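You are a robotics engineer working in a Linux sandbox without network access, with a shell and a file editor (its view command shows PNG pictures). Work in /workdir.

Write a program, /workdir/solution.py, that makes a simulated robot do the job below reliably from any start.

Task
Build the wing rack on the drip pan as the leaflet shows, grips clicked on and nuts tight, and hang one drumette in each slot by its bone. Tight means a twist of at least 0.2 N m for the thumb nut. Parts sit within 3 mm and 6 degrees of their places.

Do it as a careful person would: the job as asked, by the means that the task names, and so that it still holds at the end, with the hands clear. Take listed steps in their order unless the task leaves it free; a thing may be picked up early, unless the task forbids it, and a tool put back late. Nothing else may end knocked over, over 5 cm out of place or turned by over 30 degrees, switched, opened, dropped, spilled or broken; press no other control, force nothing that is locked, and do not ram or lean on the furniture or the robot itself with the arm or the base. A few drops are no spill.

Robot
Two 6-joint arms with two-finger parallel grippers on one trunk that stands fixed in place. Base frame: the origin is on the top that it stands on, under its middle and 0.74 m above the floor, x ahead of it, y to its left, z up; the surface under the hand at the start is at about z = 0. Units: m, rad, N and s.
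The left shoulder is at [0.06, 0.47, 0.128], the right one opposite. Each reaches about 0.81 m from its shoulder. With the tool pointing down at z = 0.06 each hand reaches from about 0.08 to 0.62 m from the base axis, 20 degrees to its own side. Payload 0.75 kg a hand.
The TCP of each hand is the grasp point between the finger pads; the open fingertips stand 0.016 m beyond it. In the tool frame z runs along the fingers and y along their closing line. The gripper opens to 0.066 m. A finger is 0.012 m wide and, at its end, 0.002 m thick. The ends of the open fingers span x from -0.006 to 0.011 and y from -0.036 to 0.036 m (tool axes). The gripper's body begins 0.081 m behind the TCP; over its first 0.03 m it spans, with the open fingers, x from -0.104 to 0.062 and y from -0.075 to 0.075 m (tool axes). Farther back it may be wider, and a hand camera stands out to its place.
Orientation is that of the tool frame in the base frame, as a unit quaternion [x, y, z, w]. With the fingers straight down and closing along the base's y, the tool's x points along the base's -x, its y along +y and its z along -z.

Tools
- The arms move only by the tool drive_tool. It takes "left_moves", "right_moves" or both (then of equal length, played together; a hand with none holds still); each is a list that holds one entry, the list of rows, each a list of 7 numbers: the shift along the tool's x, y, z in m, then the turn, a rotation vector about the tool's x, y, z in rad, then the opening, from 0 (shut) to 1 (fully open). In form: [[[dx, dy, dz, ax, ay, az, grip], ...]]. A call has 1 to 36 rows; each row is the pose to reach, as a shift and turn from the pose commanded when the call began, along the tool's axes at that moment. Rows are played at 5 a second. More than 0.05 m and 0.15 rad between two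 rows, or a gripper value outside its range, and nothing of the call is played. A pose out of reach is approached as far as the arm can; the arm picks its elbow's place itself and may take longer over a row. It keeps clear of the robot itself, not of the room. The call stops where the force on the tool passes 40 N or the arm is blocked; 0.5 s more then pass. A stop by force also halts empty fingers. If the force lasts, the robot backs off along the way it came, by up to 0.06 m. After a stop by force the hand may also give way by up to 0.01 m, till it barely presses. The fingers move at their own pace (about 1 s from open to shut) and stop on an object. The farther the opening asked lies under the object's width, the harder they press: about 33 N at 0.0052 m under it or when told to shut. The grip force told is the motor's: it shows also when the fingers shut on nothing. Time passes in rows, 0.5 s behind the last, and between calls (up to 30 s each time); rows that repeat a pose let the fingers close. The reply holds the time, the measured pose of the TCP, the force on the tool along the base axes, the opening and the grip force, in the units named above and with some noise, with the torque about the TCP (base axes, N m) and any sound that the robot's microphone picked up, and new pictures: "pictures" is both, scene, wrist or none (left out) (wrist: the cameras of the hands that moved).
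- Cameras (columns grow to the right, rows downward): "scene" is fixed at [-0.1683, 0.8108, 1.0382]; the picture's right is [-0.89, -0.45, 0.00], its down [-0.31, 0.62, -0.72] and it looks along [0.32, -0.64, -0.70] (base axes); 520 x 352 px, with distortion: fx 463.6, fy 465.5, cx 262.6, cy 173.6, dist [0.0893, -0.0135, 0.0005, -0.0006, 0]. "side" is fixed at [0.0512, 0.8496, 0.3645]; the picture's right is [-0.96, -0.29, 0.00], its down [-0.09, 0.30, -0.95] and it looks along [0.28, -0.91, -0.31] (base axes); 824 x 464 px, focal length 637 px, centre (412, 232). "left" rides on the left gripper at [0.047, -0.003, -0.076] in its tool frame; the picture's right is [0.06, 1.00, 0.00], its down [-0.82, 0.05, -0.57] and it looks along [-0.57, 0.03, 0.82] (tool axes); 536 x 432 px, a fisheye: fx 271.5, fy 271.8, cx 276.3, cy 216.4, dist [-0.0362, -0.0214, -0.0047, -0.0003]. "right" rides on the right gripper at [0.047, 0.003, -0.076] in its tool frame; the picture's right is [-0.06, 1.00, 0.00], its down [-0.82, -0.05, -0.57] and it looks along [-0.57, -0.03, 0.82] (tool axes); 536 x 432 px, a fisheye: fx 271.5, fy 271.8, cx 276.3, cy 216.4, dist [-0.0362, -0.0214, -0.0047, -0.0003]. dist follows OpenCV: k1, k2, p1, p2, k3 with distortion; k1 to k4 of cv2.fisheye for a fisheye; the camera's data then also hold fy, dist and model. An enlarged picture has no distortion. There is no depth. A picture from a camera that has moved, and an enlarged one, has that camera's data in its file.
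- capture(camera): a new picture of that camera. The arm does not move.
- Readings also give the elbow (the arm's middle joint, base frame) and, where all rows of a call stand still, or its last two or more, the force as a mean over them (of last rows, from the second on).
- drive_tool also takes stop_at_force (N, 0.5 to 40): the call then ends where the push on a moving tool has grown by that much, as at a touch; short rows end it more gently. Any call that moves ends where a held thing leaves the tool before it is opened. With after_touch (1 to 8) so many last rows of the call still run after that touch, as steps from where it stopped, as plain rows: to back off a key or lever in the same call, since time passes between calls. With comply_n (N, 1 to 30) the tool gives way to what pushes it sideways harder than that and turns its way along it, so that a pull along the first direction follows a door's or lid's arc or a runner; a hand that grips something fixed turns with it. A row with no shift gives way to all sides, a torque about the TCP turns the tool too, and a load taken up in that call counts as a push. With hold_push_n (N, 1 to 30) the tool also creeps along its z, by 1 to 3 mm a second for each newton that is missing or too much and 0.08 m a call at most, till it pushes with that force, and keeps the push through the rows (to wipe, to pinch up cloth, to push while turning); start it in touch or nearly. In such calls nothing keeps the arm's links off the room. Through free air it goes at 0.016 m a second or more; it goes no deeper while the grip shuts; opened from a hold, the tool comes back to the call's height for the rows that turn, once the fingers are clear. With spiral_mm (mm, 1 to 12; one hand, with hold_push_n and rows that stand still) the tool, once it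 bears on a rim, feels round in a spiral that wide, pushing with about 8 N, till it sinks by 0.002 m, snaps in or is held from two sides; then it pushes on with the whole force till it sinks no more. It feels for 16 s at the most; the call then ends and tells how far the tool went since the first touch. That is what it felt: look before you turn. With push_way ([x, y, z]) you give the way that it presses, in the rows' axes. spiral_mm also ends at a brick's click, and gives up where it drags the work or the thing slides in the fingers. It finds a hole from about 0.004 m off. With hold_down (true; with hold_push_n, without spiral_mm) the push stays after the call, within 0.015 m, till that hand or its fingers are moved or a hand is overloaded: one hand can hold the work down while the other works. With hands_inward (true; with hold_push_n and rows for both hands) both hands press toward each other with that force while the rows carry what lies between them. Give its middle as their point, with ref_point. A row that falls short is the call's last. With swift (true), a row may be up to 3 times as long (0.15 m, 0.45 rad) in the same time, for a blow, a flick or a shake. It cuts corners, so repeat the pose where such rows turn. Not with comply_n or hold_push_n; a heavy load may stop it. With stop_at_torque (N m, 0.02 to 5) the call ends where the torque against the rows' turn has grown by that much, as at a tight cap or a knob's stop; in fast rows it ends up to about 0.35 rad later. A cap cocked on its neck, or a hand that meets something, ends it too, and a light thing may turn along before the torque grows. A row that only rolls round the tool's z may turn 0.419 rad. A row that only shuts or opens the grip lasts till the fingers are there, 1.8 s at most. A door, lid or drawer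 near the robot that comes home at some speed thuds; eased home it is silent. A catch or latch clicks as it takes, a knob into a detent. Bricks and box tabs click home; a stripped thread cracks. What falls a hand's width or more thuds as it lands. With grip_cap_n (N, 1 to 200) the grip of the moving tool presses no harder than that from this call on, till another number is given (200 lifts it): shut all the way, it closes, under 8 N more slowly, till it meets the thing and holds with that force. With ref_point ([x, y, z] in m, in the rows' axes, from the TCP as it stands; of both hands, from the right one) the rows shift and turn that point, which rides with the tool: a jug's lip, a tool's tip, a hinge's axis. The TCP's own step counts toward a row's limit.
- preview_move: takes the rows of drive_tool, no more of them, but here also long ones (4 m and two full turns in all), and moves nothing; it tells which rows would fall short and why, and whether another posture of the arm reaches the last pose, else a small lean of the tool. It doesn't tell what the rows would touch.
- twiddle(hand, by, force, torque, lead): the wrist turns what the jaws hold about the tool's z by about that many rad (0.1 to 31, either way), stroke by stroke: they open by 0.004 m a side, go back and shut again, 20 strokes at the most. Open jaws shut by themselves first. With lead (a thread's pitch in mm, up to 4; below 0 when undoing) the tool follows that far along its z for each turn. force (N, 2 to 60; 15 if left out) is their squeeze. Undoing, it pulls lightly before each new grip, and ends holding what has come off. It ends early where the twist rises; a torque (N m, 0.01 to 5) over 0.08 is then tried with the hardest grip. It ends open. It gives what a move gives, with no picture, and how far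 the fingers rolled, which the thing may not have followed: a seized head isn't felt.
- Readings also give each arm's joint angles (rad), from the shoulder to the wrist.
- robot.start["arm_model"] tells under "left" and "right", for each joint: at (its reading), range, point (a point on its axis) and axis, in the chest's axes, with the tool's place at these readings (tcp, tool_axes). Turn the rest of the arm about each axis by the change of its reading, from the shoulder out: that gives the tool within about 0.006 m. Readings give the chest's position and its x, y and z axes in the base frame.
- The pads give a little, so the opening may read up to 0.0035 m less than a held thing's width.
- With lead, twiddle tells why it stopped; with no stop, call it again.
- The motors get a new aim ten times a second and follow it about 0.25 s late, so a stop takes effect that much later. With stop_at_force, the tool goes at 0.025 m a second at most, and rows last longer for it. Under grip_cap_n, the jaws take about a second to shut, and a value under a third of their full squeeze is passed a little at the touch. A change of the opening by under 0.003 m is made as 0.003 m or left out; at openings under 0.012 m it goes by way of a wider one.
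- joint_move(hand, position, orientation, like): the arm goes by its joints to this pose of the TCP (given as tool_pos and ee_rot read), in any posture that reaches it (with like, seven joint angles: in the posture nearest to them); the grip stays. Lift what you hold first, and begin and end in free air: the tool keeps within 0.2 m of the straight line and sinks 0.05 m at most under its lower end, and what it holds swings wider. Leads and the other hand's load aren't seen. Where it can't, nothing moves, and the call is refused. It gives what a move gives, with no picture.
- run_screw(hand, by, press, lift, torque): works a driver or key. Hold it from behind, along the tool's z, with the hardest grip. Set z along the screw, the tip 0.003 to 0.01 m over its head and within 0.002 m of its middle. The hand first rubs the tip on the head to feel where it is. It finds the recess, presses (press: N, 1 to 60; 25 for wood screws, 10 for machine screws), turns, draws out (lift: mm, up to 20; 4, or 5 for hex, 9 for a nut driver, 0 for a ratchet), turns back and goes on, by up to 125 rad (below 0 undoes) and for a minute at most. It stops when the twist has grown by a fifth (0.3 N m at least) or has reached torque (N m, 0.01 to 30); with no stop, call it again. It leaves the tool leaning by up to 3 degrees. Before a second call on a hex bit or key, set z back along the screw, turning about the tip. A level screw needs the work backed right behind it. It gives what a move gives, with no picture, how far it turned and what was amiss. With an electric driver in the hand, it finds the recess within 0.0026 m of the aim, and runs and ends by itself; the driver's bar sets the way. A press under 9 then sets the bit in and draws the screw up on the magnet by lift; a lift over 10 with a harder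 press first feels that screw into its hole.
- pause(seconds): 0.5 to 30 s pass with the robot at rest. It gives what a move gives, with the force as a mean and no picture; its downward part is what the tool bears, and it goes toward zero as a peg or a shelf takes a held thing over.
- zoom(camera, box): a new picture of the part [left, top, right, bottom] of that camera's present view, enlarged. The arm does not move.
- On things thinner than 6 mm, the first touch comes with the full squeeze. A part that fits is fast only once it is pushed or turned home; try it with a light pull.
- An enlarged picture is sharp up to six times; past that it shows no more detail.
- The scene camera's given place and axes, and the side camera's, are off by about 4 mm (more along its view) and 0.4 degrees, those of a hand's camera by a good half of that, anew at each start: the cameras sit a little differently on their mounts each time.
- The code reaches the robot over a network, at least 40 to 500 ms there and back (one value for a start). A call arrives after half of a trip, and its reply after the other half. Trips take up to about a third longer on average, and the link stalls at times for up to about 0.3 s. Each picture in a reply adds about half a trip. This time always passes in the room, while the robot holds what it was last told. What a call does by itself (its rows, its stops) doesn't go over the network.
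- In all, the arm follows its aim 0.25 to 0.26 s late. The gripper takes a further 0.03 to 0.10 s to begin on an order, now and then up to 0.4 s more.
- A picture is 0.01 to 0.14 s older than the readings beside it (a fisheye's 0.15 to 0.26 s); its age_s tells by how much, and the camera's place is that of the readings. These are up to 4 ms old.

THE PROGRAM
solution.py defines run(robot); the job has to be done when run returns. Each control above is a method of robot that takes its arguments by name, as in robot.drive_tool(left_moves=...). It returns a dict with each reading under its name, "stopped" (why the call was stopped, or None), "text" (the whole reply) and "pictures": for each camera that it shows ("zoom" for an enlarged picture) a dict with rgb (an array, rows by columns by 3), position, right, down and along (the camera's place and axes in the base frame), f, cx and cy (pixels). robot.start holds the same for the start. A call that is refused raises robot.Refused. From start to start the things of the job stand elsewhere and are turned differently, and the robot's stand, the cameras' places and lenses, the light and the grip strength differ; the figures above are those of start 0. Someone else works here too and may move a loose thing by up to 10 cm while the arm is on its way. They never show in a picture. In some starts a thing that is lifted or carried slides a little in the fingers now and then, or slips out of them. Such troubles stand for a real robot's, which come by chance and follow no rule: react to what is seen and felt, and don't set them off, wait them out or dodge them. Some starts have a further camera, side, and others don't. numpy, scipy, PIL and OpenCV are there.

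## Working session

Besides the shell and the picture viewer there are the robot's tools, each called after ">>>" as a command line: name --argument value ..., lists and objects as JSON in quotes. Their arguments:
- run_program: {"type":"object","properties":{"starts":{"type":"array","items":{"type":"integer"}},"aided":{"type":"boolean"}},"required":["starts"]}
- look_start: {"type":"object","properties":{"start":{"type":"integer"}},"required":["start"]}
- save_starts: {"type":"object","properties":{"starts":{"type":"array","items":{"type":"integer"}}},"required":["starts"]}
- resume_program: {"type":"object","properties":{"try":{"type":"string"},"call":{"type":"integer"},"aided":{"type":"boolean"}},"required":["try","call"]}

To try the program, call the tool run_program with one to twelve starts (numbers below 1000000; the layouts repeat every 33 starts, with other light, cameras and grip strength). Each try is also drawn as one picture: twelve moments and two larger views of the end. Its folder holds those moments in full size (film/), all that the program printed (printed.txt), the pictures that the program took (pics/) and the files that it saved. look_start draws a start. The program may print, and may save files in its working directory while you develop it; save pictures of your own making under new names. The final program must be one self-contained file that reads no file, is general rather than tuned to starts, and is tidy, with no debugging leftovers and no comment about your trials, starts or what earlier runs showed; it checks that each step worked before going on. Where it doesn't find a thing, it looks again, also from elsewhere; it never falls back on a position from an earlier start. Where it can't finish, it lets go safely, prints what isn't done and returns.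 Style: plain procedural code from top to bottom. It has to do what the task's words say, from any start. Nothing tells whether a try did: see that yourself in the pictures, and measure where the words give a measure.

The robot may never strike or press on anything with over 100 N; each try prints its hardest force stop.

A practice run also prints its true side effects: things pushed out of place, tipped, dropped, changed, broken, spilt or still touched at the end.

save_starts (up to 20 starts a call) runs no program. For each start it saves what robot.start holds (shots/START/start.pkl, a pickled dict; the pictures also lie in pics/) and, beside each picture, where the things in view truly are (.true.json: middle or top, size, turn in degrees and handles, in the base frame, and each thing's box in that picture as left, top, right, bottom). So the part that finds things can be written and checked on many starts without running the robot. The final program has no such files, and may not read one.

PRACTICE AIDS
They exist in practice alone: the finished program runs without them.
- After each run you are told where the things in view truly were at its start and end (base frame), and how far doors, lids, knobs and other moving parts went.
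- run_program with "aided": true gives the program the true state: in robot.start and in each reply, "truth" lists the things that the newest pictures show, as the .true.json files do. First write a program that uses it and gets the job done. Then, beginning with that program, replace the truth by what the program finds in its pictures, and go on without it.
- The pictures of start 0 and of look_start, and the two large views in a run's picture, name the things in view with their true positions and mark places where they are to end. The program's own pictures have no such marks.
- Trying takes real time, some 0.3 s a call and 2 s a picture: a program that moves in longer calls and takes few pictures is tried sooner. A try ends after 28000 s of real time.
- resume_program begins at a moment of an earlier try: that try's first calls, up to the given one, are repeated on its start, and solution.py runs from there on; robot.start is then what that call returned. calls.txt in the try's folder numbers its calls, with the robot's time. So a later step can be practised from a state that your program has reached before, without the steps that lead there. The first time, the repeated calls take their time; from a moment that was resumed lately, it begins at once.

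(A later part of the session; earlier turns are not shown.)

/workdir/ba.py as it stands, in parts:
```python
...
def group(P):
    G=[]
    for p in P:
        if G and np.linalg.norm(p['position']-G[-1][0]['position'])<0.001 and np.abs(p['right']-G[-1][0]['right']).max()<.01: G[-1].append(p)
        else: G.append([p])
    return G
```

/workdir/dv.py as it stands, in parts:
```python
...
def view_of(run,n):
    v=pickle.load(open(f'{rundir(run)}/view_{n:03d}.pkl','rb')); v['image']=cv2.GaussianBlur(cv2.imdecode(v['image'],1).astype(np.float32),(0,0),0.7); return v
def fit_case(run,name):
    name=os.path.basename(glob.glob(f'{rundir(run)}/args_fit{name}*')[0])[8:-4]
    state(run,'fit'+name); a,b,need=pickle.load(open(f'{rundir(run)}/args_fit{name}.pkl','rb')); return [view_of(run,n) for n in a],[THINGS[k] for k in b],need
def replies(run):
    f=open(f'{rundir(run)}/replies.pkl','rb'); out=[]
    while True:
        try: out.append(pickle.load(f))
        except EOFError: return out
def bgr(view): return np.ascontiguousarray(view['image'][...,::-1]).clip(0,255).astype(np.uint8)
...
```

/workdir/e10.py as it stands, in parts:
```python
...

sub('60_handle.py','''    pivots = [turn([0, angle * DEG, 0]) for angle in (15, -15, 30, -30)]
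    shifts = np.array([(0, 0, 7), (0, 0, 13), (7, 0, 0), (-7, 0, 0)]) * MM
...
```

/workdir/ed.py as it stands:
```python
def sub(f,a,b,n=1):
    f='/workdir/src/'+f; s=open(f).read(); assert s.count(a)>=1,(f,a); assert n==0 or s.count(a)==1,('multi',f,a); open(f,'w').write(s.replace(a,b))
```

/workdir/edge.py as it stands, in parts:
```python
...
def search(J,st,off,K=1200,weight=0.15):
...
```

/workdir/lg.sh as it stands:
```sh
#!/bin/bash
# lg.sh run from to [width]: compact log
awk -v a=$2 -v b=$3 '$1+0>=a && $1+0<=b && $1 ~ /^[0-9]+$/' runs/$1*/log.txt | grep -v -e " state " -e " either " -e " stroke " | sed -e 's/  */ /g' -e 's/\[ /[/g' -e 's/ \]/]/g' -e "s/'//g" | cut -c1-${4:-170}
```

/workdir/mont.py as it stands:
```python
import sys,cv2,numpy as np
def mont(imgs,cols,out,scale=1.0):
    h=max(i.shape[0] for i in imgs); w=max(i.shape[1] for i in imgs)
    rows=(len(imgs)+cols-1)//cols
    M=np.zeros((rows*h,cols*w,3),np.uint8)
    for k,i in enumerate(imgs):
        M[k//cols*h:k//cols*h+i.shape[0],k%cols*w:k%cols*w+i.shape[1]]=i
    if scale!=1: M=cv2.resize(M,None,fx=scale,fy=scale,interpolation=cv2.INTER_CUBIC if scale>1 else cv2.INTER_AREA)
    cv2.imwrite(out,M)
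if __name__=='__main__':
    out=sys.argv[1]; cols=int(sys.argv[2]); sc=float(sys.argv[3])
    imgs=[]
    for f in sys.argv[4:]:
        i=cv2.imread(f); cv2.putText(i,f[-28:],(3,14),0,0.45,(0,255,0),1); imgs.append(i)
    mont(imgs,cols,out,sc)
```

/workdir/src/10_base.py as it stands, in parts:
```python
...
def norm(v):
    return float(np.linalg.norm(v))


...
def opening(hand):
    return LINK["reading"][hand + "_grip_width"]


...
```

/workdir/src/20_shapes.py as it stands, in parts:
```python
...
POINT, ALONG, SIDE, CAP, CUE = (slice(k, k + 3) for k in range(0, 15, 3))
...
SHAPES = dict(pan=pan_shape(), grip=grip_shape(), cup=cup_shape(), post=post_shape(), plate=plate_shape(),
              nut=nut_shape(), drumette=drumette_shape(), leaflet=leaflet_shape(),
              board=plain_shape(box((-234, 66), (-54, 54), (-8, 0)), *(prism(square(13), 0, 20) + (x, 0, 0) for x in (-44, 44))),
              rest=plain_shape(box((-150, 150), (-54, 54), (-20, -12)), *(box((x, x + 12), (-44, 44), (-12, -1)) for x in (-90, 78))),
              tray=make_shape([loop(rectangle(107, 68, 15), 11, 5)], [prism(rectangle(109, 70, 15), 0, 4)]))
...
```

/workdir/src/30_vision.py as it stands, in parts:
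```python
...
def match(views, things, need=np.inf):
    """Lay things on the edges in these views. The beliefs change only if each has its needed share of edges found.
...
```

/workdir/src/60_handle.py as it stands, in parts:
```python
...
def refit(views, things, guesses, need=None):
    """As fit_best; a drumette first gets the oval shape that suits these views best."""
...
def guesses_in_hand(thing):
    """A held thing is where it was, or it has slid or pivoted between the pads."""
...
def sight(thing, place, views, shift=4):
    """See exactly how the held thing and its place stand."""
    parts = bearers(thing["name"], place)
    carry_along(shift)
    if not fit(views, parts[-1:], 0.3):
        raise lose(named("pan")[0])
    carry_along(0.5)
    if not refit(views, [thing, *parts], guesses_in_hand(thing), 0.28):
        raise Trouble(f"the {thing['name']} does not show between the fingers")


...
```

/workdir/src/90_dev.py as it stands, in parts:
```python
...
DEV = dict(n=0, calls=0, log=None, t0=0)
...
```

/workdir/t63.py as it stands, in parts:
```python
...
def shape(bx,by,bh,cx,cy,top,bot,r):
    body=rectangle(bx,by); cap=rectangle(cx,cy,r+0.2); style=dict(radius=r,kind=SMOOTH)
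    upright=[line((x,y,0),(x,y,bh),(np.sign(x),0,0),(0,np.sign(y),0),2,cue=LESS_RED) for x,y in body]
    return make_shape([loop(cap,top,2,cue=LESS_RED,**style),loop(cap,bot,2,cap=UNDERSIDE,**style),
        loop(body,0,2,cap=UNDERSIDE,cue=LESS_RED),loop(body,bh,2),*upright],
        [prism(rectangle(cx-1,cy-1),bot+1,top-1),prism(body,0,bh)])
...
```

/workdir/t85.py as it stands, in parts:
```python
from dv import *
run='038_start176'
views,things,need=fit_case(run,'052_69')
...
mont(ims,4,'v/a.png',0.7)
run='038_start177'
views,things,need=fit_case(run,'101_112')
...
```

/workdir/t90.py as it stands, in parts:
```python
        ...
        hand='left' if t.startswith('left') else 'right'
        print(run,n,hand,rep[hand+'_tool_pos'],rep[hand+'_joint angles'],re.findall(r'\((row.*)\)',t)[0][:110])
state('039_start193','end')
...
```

```bash
cd /workdir; for x in "038_start177 626" "038_start180 251" "038_start175 430" "037_start137 604" "036_start132 734"; do set -- $x; echo "== $1"; ./lg.sh $1 $(($2-4)) $(($2+22)) 150 | grep -v " best " | head -9; done; python - <<'E'
from dv import *
for run,n in (('038_start177',626),('038_start180',251),('038_start176',474)):
    for r in replies(run):
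        if n-2<=r[0]<=n:
            h=[k for k in r[2] if k.endswith('moves')]; hand=h[0][:-6] if h else ''
            print(run,r[0],r[1],r[3]['time'],len(r[2][h[0]][0]) if h else '',r[3].get(hand+'_tool_pos'),r[3].get(hand+'_grip_width'),r[3].get('heard'))
E
```

```text
== 038_start177
 624 1258.4 take drumette miss [-0.4 -0.8 1.] width 16.30 force 22.90 moved [0.4 0.6 -1.9]
 626 1265.0 * drive_tool stopped in row 17 (left hand): the held thing left the tool; the commanded pose is now the measured one heard: thud | stopped
 626 1265.0 TROUBLE the left hand was stopped: stopped in row 17 (left hand): the held thing left the tool; the commanded pose is now the measured one
 634 1277.0 fit 101_112 drumette 0.37 d[1.6 -4.4 -0.8] r[-2.8 1.7 1.9] 
 634 1277.0 plan drumette left cost 0.24 open 38.00 tool [1.8 0.1 -9.8] [0.9 -1.5 -9.9] from [372.5 451.9 5.8] to [63. 29.7 45.7]
 636 1281.6 fit 103_113 drumette 0.42 d[0.4 -0.3 1.] r[-0.3 -0.5 22.3] 
 639 1288.3 take drumette miss [0.2 -0.4 0.5] width 16.70 force 23.20 moved [-0. 0.1 -1.5]
 643 1296.0 fit 105_114 plate 0.57 d[0.1 1.6 0.4] r[-0.2 -0. 0.1] 
 643 1296.0 fit 105_115 drumette 0.44 d[-0.2 0.2 -0.6] r[0.5 0.5 0.1] plate 0.56 d[-0. 0.1 0.3] r[-0.2 0. -0.] 
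== 038_start180
 247 507.0 fit 060_79 plate 0.62 d[0. 0.2 0.2] r[-0.2 -0.1 -0.] 
 250 512.5 take plate miss [-0.1 0.8 -1.1] width 5.60 force 25.60 moved [0.2 -0.8 0.6]
 251 514.2 * drive_tool stopped in row 5 (left hand): the held thing left the tool; the commanded pose is now the measured one stopped in row 5 (left 
 251 514.2 TROUBLE the left hand was stopped: stopped in row 5 (left hand): the held thing left the tool; the commanded pose is now the measured one
 259 525.9 fit 062_80 plate 0.63 d[0.5 -0.6 -0.7] r[-0.1 0.2 -0.1] 
 259 525.9 plan plate left cost 0.77 open 24.00 tool [-0. -0. -10.] [-0. 0. -10.] from [340.5 266.9 19.3] to [0. 0. 110.]
 261 537.1 fit 063_81 plate 0.59 d[1.3 -0.8 0.5] r[-0.3 0.1 -0.] 
 265 543.7 take plate miss [0. -0.5 0.5] width 5.60 force 26.40 moved [-0. 0.4 -0.7]
== 038_start175
 428 752.7 STEP nut 2
 428 752.7 plan nut right cost 3.83 open 42.00 tool [0.1 -0. -10.] [0. 0. -10.] from [353.5 -167.7 8.9] to (spot, array([159.6, 48.6, 113.4]))
 430 758.2 fit 080_92 nut 0.30 d[0. 0. 0.] r[0. 0. 0.] REJECTED
 430 758.2 TROUBLE a nut is not where it was
 435 765.1 fit 082_93 nut 0.59 d[-0.9 -3.9 2.6] r[-3. -3.4 0.] 
 439 772.5 fit 084_94 nut 0.43 d[-0.1 0.6 1.9] r[-0.1 -0.5 0.] 
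 439 772.5 inspected nut [353.4 -167.8 8.9] lean [-0.1 -0.5 0.] low 8.84
 439 772.5 plan nut right cost 3.90 open 42.00 tool [0.1 -0. -10.] [0. 0. -10.] from [353.4 -167.8 8.9] to (spot, array([159.7, 48.6, 113.4]))
 441 781.7 fit 085_95 nut 0.41 d[-0.1 -0.4 0.7] r[0.2 0.1 -3.7] 
== 037_start137
 601 1236.8 fit 115_126 plate 0.67 d[-0.1 -0.3 0.2] r[-0. -0.1 -0.] 
 602 1236.8 fit 116_127 drumette 0.50 d[-0.6 0.4 1.2] r[0.2 -0.3 2.5] plate 0.65 d[0.1 0.1 0.1] r[-0.1 -0. 0.] 
 602 1236.8 seated drumette [-0.7 0.4 1.2] lean [0.2 -0.3 2.5]
 602 1236.8 STEP left drumette 5
 602 1236.8 plan drumette left cost 0.21 open 38.00 tool [1.6 0. -9.9] [0.8 -1.5 -9.9] from [324.7 499.4 4.9] to [-63. 29.7 45.7]
 604 1243.0 fit 117_128 drumette 0.28 d[0. 0. 0.] r[0. 0. 0.] REJECTED
 604 1243.0 TROUBLE a drumette is not where it was
 609 1250.9 fit 119_129 drumette 0.56 d[3.2 1.1 0.1] r[0. 0.4 2.4] 
 609 1250.9 plan drumette left cost 0.21 open 38.00 tool [1.6 0.2 -9.9] [0.8 -1.5 -9.9] from [384. 470.6 4.8] to [-63. 29.7 45.7]
== 036_start132
 731 1277.8 fit 115_98 plate 0.74 d[-0.2 0.2 -0.1] r[-0.1 0.1 0.] 
 732 1277.8 fit 116_99 drumette 0.58 d[0.9 -0.4 1.8] r[-0.4 -0.1 -2.] plate 0.70 d[-0.1 0.1 -0.3] r[-0. 0. 0.] 
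 732 1277.8 seated drumette [0.9 -0.5 2.] lean [-0.4 -0.1 -2.]
 732 1277.8 STEP right drumette 4
 732 1277.8 plan drumette right cost 0.19 open 38.00 tool [1.7 -0.1 -9.9] [-0.1 1.7 -9.9] from [363.5 -457.1 5.9] to [-21. -29.7 45.7]
 734 1283.1 fit 117_100 drumette 0.32 d[0.2 0.2 0.2] r[0.1 -0.3 -23.7] 
 734 1283.1 TROUBLE a drumette is not where it was
 739 1289.7 fit 119_101 drumette 0.55 d[3.9 0. 0.8] r[1.3 -0.3 -4.3] 
 739 1289.7 plan drumette right cost 0.20 open 38.00 tool [1.5 0.8 -9.9] [-0.1 1.7 -9.9] from [339.9 -400.3 5.] to [-21. -29.7 45.7]
038_start177 624 drive_tool 1258.4 1 [0.3473, 0.3994, 0.0834] 0.0163 None
038_start177 625 drive_tool 1260.3 5 [0.3467, 0.3998, 0.1099] 0.0163 None
038_start177 626 drive_tool 1265.0 21 [0.3018, 0.1609, 0.1936] 0.0 thud
038_start180 249 drive_tool 511.1 4 [0.3418, 0.2653, 0.0436] 0.0241 None
038_start180 250 drive_tool 512.5 1 [0.3419, 0.2653, 0.0431] 0.0056 None
038_start180 251 drive_tool 514.2 5 [0.3407, 0.266, 0.0662] 0.0 None
038_start176 472 drive_tool 805.5 4 [0.3527, 0.1471, 0.0428] 0.0236 None
038_start176 473 drive_tool 806.6 1 [0.3526, 0.1473, 0.0422] 0.0058 None
038_start176 474 drive_tool 808.3 5 [0.3519, 0.1476, 0.0646] 0.0 None
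```

```bash
cd /workdir; python - <<'E'
from ed import sub
sub('60_handle.py','''    if not refit(views, [thing, *parts], guesses_in_hand(thing), 0.28):''','''    if not any(refit(views, [thing, *some], guesses_in_hand(thing), 0.28) for some in (parts, parts[-1:])):''')
E
cat > dr.py <<'E'
import sys,glob,re
for f in sorted(glob.glob(f'/workdir/runs/{sys.argv[1]}*/log.txt')):
    out=[];cur=None
    for l in open(f):
        l=re.sub(r'\s+',' ',l).replace('[ ','[').replace(' ]',']').strip()
        w=l.split(' ',2)
        if len(w)<3: continue
        t=w[2]
        if t.startswith('DROP'):
            cur=[w[0],re.sub(r'\.\d*','',t[5:9]+' '+t.split('on pan')[1])]; out.append(cur)
        elif cur is not None:
            if t.startswith('inspected') and 'True' in t:
                m=re.search(r'True (\[.*?\]) lean (\[.*?\])',t); cur.append('I'+re.sub(r'\.\d*','',m.group(1))+('L' if max(abs(float(x)) for x in m.group(2)[1:-1].split())>30 else 'U'))
            elif t.startswith('inspected'): cur.append('x')
            elif t.startswith('TROUBLE') and 'injected' not in t: cur.append('!'+''.join(x[0] for x in t.split()[2:7]))
            elif t.startswith('take'): cur.append('T')
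            elif t.startswith('low'): cur.append('P')
            elif t.startswith('FAILED'): cur.append('FAIL'); cur=None
            elif t.startswith('STEP'): cur.append('ok'); cur=None
    print(f.split('/')[-2])
    for c in out:
        s=' '.join(c); s=re.sub(r'(x )+',lambda m:'x%d '%(len(m.group(0))//2),s); print('   ',s[:230])
E
python dr.py 039
```

```text
039_start174
    430 drum  [104 79 57] x5 !dintb x6 !dintb x6 !dintb FAIL
039_start185
    480 drum  [65 338 27] I[276 371 5]U T ok
    578 drum  [-165 139 89] I[79 138 1]U T ok
    691 drum  [63 -84 117] x9 !dintb x6 !dintb x7 !dintb FAIL
039_start186
    127 grip  [-73 -42 22] !rhwss I[79 -115 -1]U T ok
    186 cup   [-30 -330 169] x4 !rhdng x8 I[372 175 20]L !cinwi x6 !cintb FAIL
039_start187
    629 drum  [104 28 50] ok
    675 drum  [28 128 113] I[270 157 26]L T
    698 drum  [77 348 102] I[325 398 7]U T ok
    777 drum  [213 400 95] I[462 446 7]U T ok
    874 drum  [39 -288 99] x4 !dintb x3 !dintb x2 !dintb FAIL
    1266 drum  [20 -46 58] !dinwi I[294 135 10]L T
    1301 drum  [23 -179 108] I[254 -144 30]L T !rhdng P T !dinwi FAIL
    1404 drum  [-19 -51 43] !dinwi x6 I[226 5 5]U T ok
039_start188
    103 grip  [-12 50 111] I[338 -8 14]L T !gsoot I[338 -36 14]L T P I[286 -31 5]U T ok
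    222 cup   [-174 -490 101] I[198 -554 1]U T !cinwi !rhdng I[198 -554 1]U T !cinwi !rhdng FAIL
039_start190
    273 plat  [0 -0 142] !pintb !pintb I[212 -50 111]U T !pinwi FAIL
039_start191
    104 grip  [-33 -277 106] I[319 -204 1]U T P T ok
    208 post  [155 -164 109] x2 I[374 -105 7]U T
    246 post  [-134 4 46] I[82 -34 40]L T !pinwi I[94 -34 41]L T !pinwi !lhdng I[90 68 13]L T P T !pinwi FAIL
039_start192
    452 drum  [105 29 56] ok
    519 drum  [-21 77 91] x2 !dintb x5 !dintb x6 !dintb FAIL
    747 drum  [-40 93 108] x2 I[154 164 19]L T
    780 drum  [53 202 112] x2 I[301 225 28]L T P T ok
    954 drum  [102 -95 117] x2 I[191 55 23]L !rhdng !rhdng !rhdng !rhdng !rhdng FAIL
    1088 drum  [-21 -72 53] I[236 -45 5]U !rhwss !rhwss T P T ok
    1200 drum  [42 -382 19] I[341 -361 5]U T
039_start193
    102 grip  [-6 -249 162] I[366 -189 8]U T P T ok
    169 cup   [-3 -10 111] I[371 61 4]U T ok
    263 post  [265 -187 42] P T ok
```

```bash
cd /workdir; ./lg.sh 039_start174 430 530 130 | grep -v " best " | head -40; ./lg.sh 039_start185 691 800 130 | grep -v " best " | head -40
```

```text
 430 788.3 DROP drumette [346.5 133. 58.1] on pan [104.4 79.8 57.5]
 432 790.9 TROUBLE injected drop
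 440 801.1 sighting drumette 0.47 0.33 206 [338.8 138.7 25.] lean [103. 11.7 -0.]
 444 811.1 fit 091_99 drumette 0.13 d[0. 0. 0.] r[0. 0. 0.] REJECTED
 444 811.1 inspected drumette False [343. 101.6 2.] lean [0. 0. 0.] low 2.00
 448 820.9 sighting drumette 0.48 0.29 308 [350.9 146.5 24.] lean [97.8 -8.7 0.]
 452 831.8 fit 095_100 drumette 0.15 d[0. 0. 0.] r[0. 0. 0.] REJECTED
 452 831.8 inspected drumette False [347.6 108.7 3.9] lean [0. 0. 0.] low 3.92
 461 850.3 sighting drumette 0.64 0.29 294 [341. 140.5 19.6] lean [93.4 11.2 -0.]
 466 865.5 fit 101_101 drumette 0.18 d[0. 0. 0.] r[0. 0. 0.] REJECTED
 466 865.5 inspected drumette False [345.5 102.5 2.] lean [0. 0. 0.] low 2.00
 481 890.3 * drive_tool None left hand out of reach, approached as far as the arm can: row 8 (row 8: joint 5 at its end (1 is at t
 498 917.1 * drive_tool None right hand out of reach, approached as far as the arm can: row 8 (row 8: joint 5 at its end (1 is at 
 499 917.1 sighting drumette 0.49 0.35 231 [343.5 132.8 6.4] lean [78.5 5. -0.]
 499 917.1 sighting drumette 0.33 0.36 142 [181.7 153.1 23.3] lean [11.2 100.8 -0.]
 504 933.8 fit 119_102 drumette 0.14 d[0. 0. 0.] r[0. 0. 0.] REJECTED
 504 933.8 inspected drumette False [345.9 95.3 2.] lean [0. 0. -0.] low 2.00
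 508 942.3 fit 121_103 drumette 0.18 d[0. 0. 0.] r[0. 0. 0.] REJECTED
 508 942.3 inspected drumette False [219.1 148.9 2.] lean [0. 0. -0.] low 2.00
 508 942.3 TROUBLE a drumette is not to be seen
 513 950.9 sighting drumette 0.50 0.31 206 [351.1 144.6 21.] lean [96.7 -7.9 0.]
 513 950.9 sighting drumette 0.31 0.25 77 [256.9 156.4 19.3] lean [8.4 -95. 0.]
 517 959.2 fit 125_104 drumette 0.13 d[0. 0. 0.] r[0. 0. 0.] REJECTED
 517 959.2 inspected drumette False [348. 106.6 2.] lean [0. 0. 0.] low 2.00
 521 967.7 fit 127_105 drumette 0.22 d[0. 0. 0.] r[0. 0. 0.] REJECTED
 521 967.7 inspected drumette False [218.8 153. 2.] lean [0. 0. 0.] low 2.00
 525 979.8 sighting drumette 0.51 0.29 308 [352. 143.8 21.8] lean [99.2 -9.1 0.]
 525 979.8 sighting drumette 0.32 0.30 120 [255.3 151.6 18.8] lean [11.8 -86.1 0.]
 529 992.3 fit 131_106 drumette 0.11 d[0. 0. 0.] r[0. 0. 0.] REJECTED
 529 992.3 inspected drumette False [217.3 146.5 2.5] lean [0. 0. -0.] low 2.45
 691 1246.7 DROP drumette [337.5 -44.2 122.1] on pan [63.4 -84.6 117.7]
 692 1248.2 * drive_tool None heard: thud
 693 1249.5 TROUBLE injected drop
 701 1260.1 sighting drumette 0.74 0.36 231 [320.9 21.4 32.7] lean [102.2 27.8 -0.]
 701 1260.1 sighting drumette 0.31 0.47 64 [313. -172.4 7.2] lean [0.1 -10.9 0.]
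 701 1260.1 sighting drumette 0.30 0.34 175 [286.3 -71.4 21.4] lean [-3.7 -98.9 0.]
 705 1269.7 fit 156_158 drumette 0.26 d[0. 0. 0.] r[0. 0. 0.] REJECTED
 705 1269.7 inspected drumette False [330.5 -14.2 2.5] lean [0. 0. 0.] low 2.53
 709 1279.7 fit 158_159 drumette 0.22 d[0. 0. 0.] r[0. 0. 0.] REJECTED
 709 1279.7 inspected drumette False [248.4 -70. 2.] lean [0. 0. 0.] low 2.00
 713 1289.2 fit 160_160 drumette 0.12 d[0. 0. 0.] r[0. 0. 0.] REJECTED
 713 1289.2 inspected drumette False [305.7 -172.4 5.3] lean [0. 0. 0.] low 5.33
 717 1302.7 sighting drumette 0.75 0.32 326 [324.3 35.3 33.8] lean [107.4 22.4 -0.]
 717 1302.7 sighting drumette 0.33 0.25 210 [312.3 -167.7 -1.8] lean [-7.7 5.8 0.]
 717 1302.7 sighting drumette 0.32 0.33 217 [289.6 -91.1 14.9] lean [-45.9 -78.9 0.]
 721 1317.0 fit 164_161 drumette 0.23 d[0. 0. 0.] r[0. 0. 0.] REJECTED
 721 1317.0 inspected drumette False [331.7 -0.1 2.] lean [0. 0. 0.] low 2.00
 725 1326.1 fit 166_162 drumette 0.19 d[0. 0. 0.] r[0. 0. 0.] REJECTED
 725 1326.1 inspected drumette False [256.4 -71.8 2.] lean [0. 0. 0.] low 2.00
 729 1336.8 fit 168_163 drumette 0.15 d[0. 0. 0.] r[0. 0. 0.] REJECTED
 729 1336.8 inspected drumette False [316.1 -162.5 2.] lean [0. 0. 0.] low 2.00
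 739 1358.9 sighting drumette 0.71 0.34 210 [325.8 23.1 14.1] lean [85.2 37.8 -0.]
 743 1369.0 fit 174_164 drumette 0.23 d[0. 0. 0.] r[0. 0. 0.] REJECTED
 743 1369.0 inspected drumette False [341.4 -12. 2.] lean [0. 0. 0.] low 2.00
 776 1429.9 * drive_tool None right hand out of reach, approached as far as the arm can: row 8 (row 8: joint 5 at its end (1 is at
 777 1429.9 sighting drumette 0.74 0.38 301 [331.2 25.5 11.6] lean [88.2 14.2 -0.]
 777 1429.9 sighting drumette 0.34 0.36 180 [399. -176.7 6.1] lean [-2.7 -10.9 0.]
 781 1444.2 fit 192_165 drumette 0.19 d[0. 0. 0.] r[0. 0. 0.] REJECTED
 781 1444.2 inspected drumette False [337.3 -12.4 2.] lean [0. 0. 0.] low 2.00
 785 1453.2 fit 194_166 drumette 0.11 d[0. 0. 0.] r[0. 0. 0.] REJECTED
 785 1453.2 inspected drumette False [391.8 -174.9 4.2] lean [0. 0. 0.] low 4.20
 785 1453.2 TROUBLE a drumette is not to be seen
 790 1462.4 sighting drumette 0.68 0.34 213 [313.6 33.4 27.6] lean [92.4 42.7 -0.]
 790 1462.4 sighting drumette 0.30 0.36 145 [254.2 -71.7 1.] lean [-5.5 5.2 0.]
 794 1472.6 fit 198_167 drumette 0.25 d[0. 0. 0.] r[0. 0. 0.] REJECTED
 794 1472.6 inspected drumette False [329.3 -0.7 2.9] lean [0. 0. 0.] low 2.94
 798 1481.7 fit 200_168 drumette 0.20 d[0. 0. 0.] r[0. 0. 0.] REJECTED
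 798 1481.7 inspected drumette False [257.7 -68. 2.] lean [0. 0. 0.] low 2.00
```

```bash
cd /workdir; cat > t95.py <<'E'
from dv import *
out=[]
for run,ns in (('039_start174',(88,90,91,96,98,99)),('039_start185',(153,155,156,169,171,172))):
    for n in ns:
        I=bgr(view_of(run,n)); s=536/max(I.shape[:2]); I=cv2.resize(I,None,fx=s,fy=s); cv2.putText(I,str(n),(3,16),0,0.5,(255,255,0),1); out.append(I)
mont(out,4,'v/a.png',0.8)
E
python t95.py
```

```text
(no output)
```

View /workdir/v/a.png

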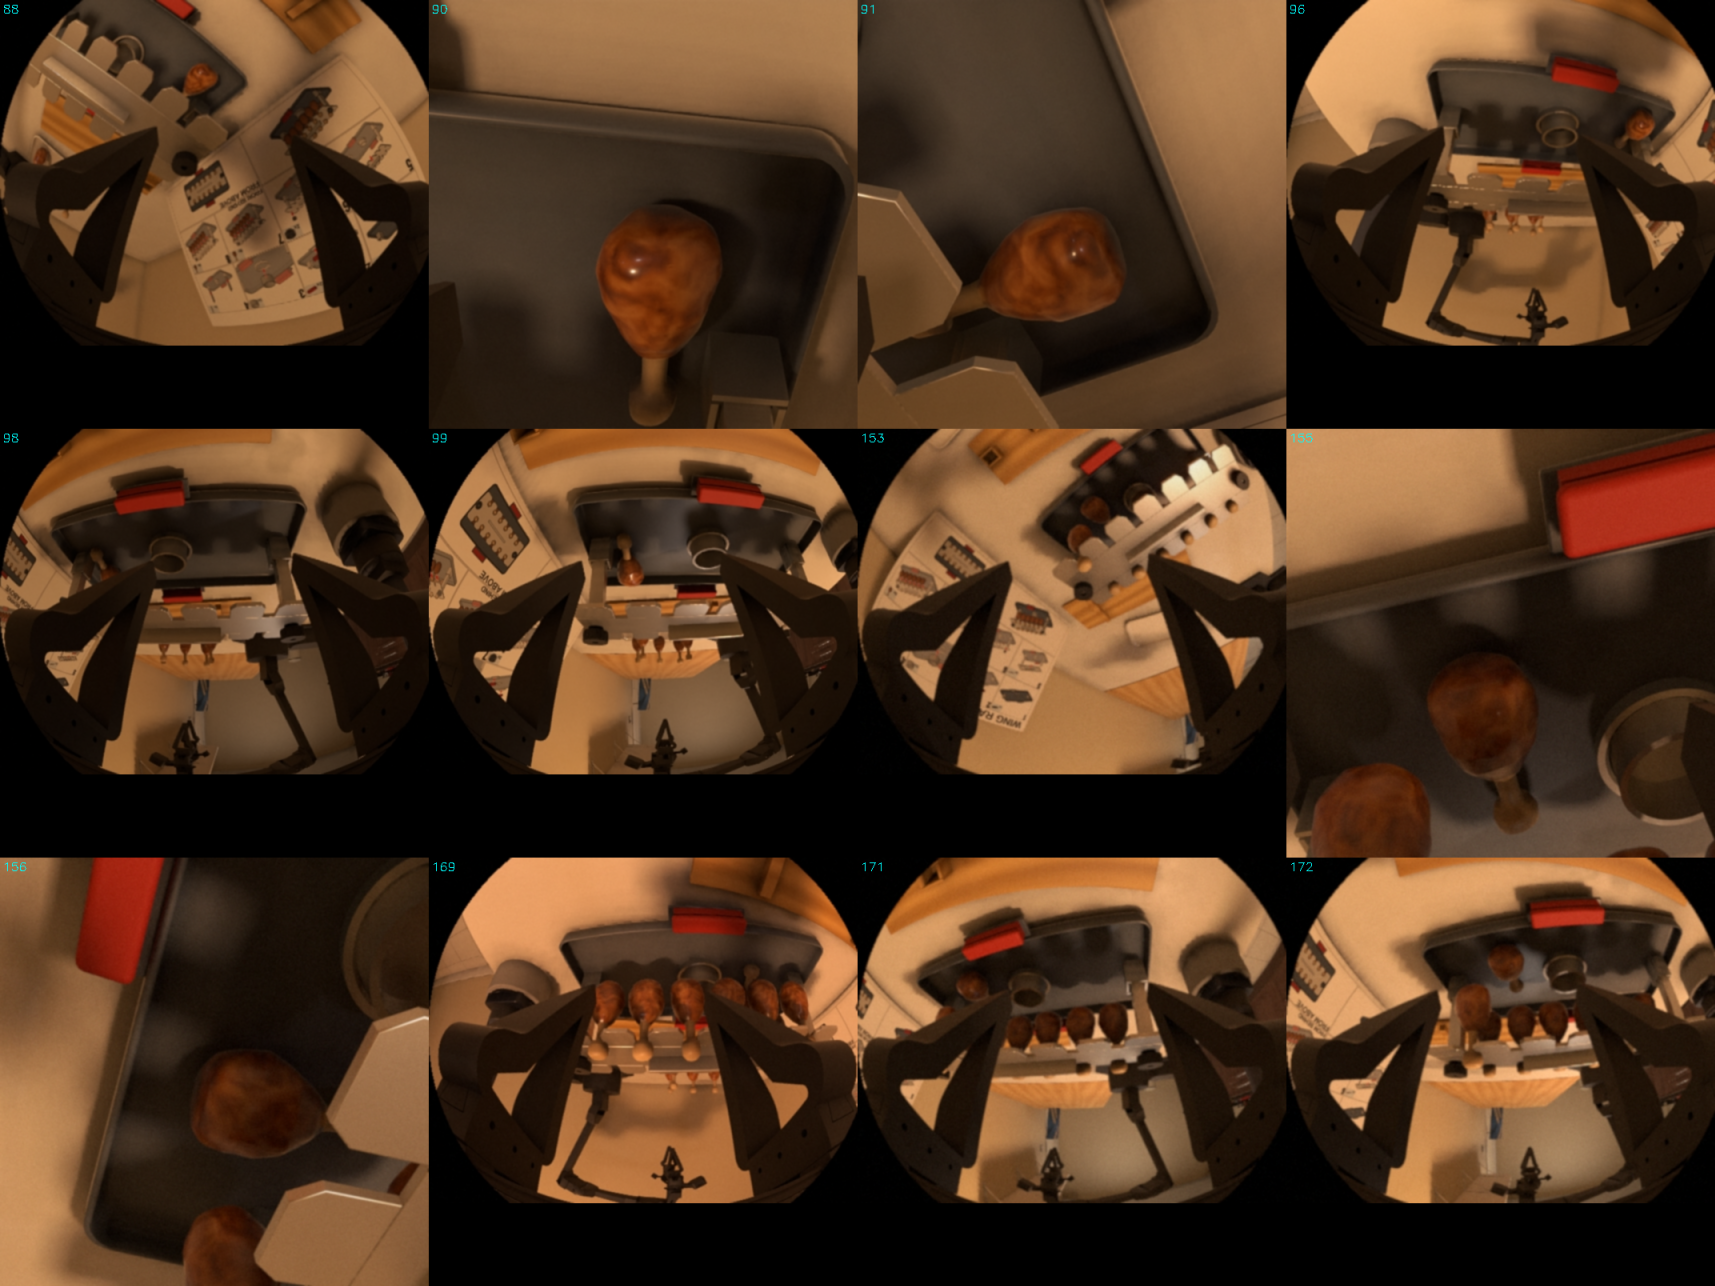

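```bash
cd /workdir; cat > t96.py <<'E'
exec(open("dv.py").read())
from multiprocessing import Pool
DEV['log']=open(os.devnull,'w')
CUES=[(0,0.8,0.2),(-0.8,0.8,0.4),(-0.6,0.7,0.4),(-1,1,0.3),(-0.9,0.5,0.6)]
def cases(run):
    out=[]
    for l in open(f'runs/{run}/log.txt'):
        w=l.split()
        if len(w)>5 and w[2]=='fit' and w[4]=='drumette' and 'REJ' not in l: out.append(w[3])
    return out
def one(arg):
    run,name=arg; res=[]; poses=[]
    for cue in CUES:
        views,things,need=fit_case(run,name); t=things[0]
        sh=dict(t['shape']); e=sh['edges'].copy(); m=e[:,CUE].any(1); e[m,CUE]=cue; sh['edges']=e; t['shape']=sh
        r=match(views,things)[0]; res.append(r['share']); poses.append(r['pose'][0]+r['pose'][1][:,2]*0.07)
    return ('hand' if t['hand'] else 'seat' if t['seat'] else 'loose'),res,[norm(p-poses[0])*1000 for p in poses]
if __name__=='__main__':
    jobs=[(r,n) for r in sorted(os.listdir('runs')) if r[:3] in ('041','038') for n in cases(r)[::7]]
    R=Pool(2).map(one,jobs)
    for kind in ('loose','hand','seat'):
        A=np.array([r[1] for r in R if r[0]==kind]); D=np.array([r[2] for r in R if r[0]==kind])
        print(kind,len(A),'mean',A.mean(0),'min',A.min(0),'p10',np.percentile(A,10,axis=0),'shift p90',np.percentile(D,90,axis=0))
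E
time python t96.py; python -c "
from dv import *
print(SHAPES['drumette']['middle'])"
```

```text
loose 74 mean [0.49 0.49 0.49 0.49 0.49] min [0.34 0.34 0.35 0.33 0.33] p10 [0.39 0.4  0.39 0.4  0.38] shift p90 [0.   0.34 0.21 0.43 0.32]
hand 70 mean [0.46 0.49 0.48 0.49 0.5 ] min [0.33 0.34 0.33 0.34 0.35] p10 [0.38 0.41 0.41 0.41 0.43] shift p90 [0.   0.18 0.16 0.23 0.24]
seat 52 mean [0.5  0.52 0.51 0.52 0.52] min [0.38 0.39 0.37 0.39 0.39] p10 [0.43 0.44 0.44 0.44 0.43] shift p90 [0.   0.67 1.63 0.88 1.24]
[0.   0.   0.04]
real	1m58.652s
user	3m51.648s
sys	0m2.066s
```

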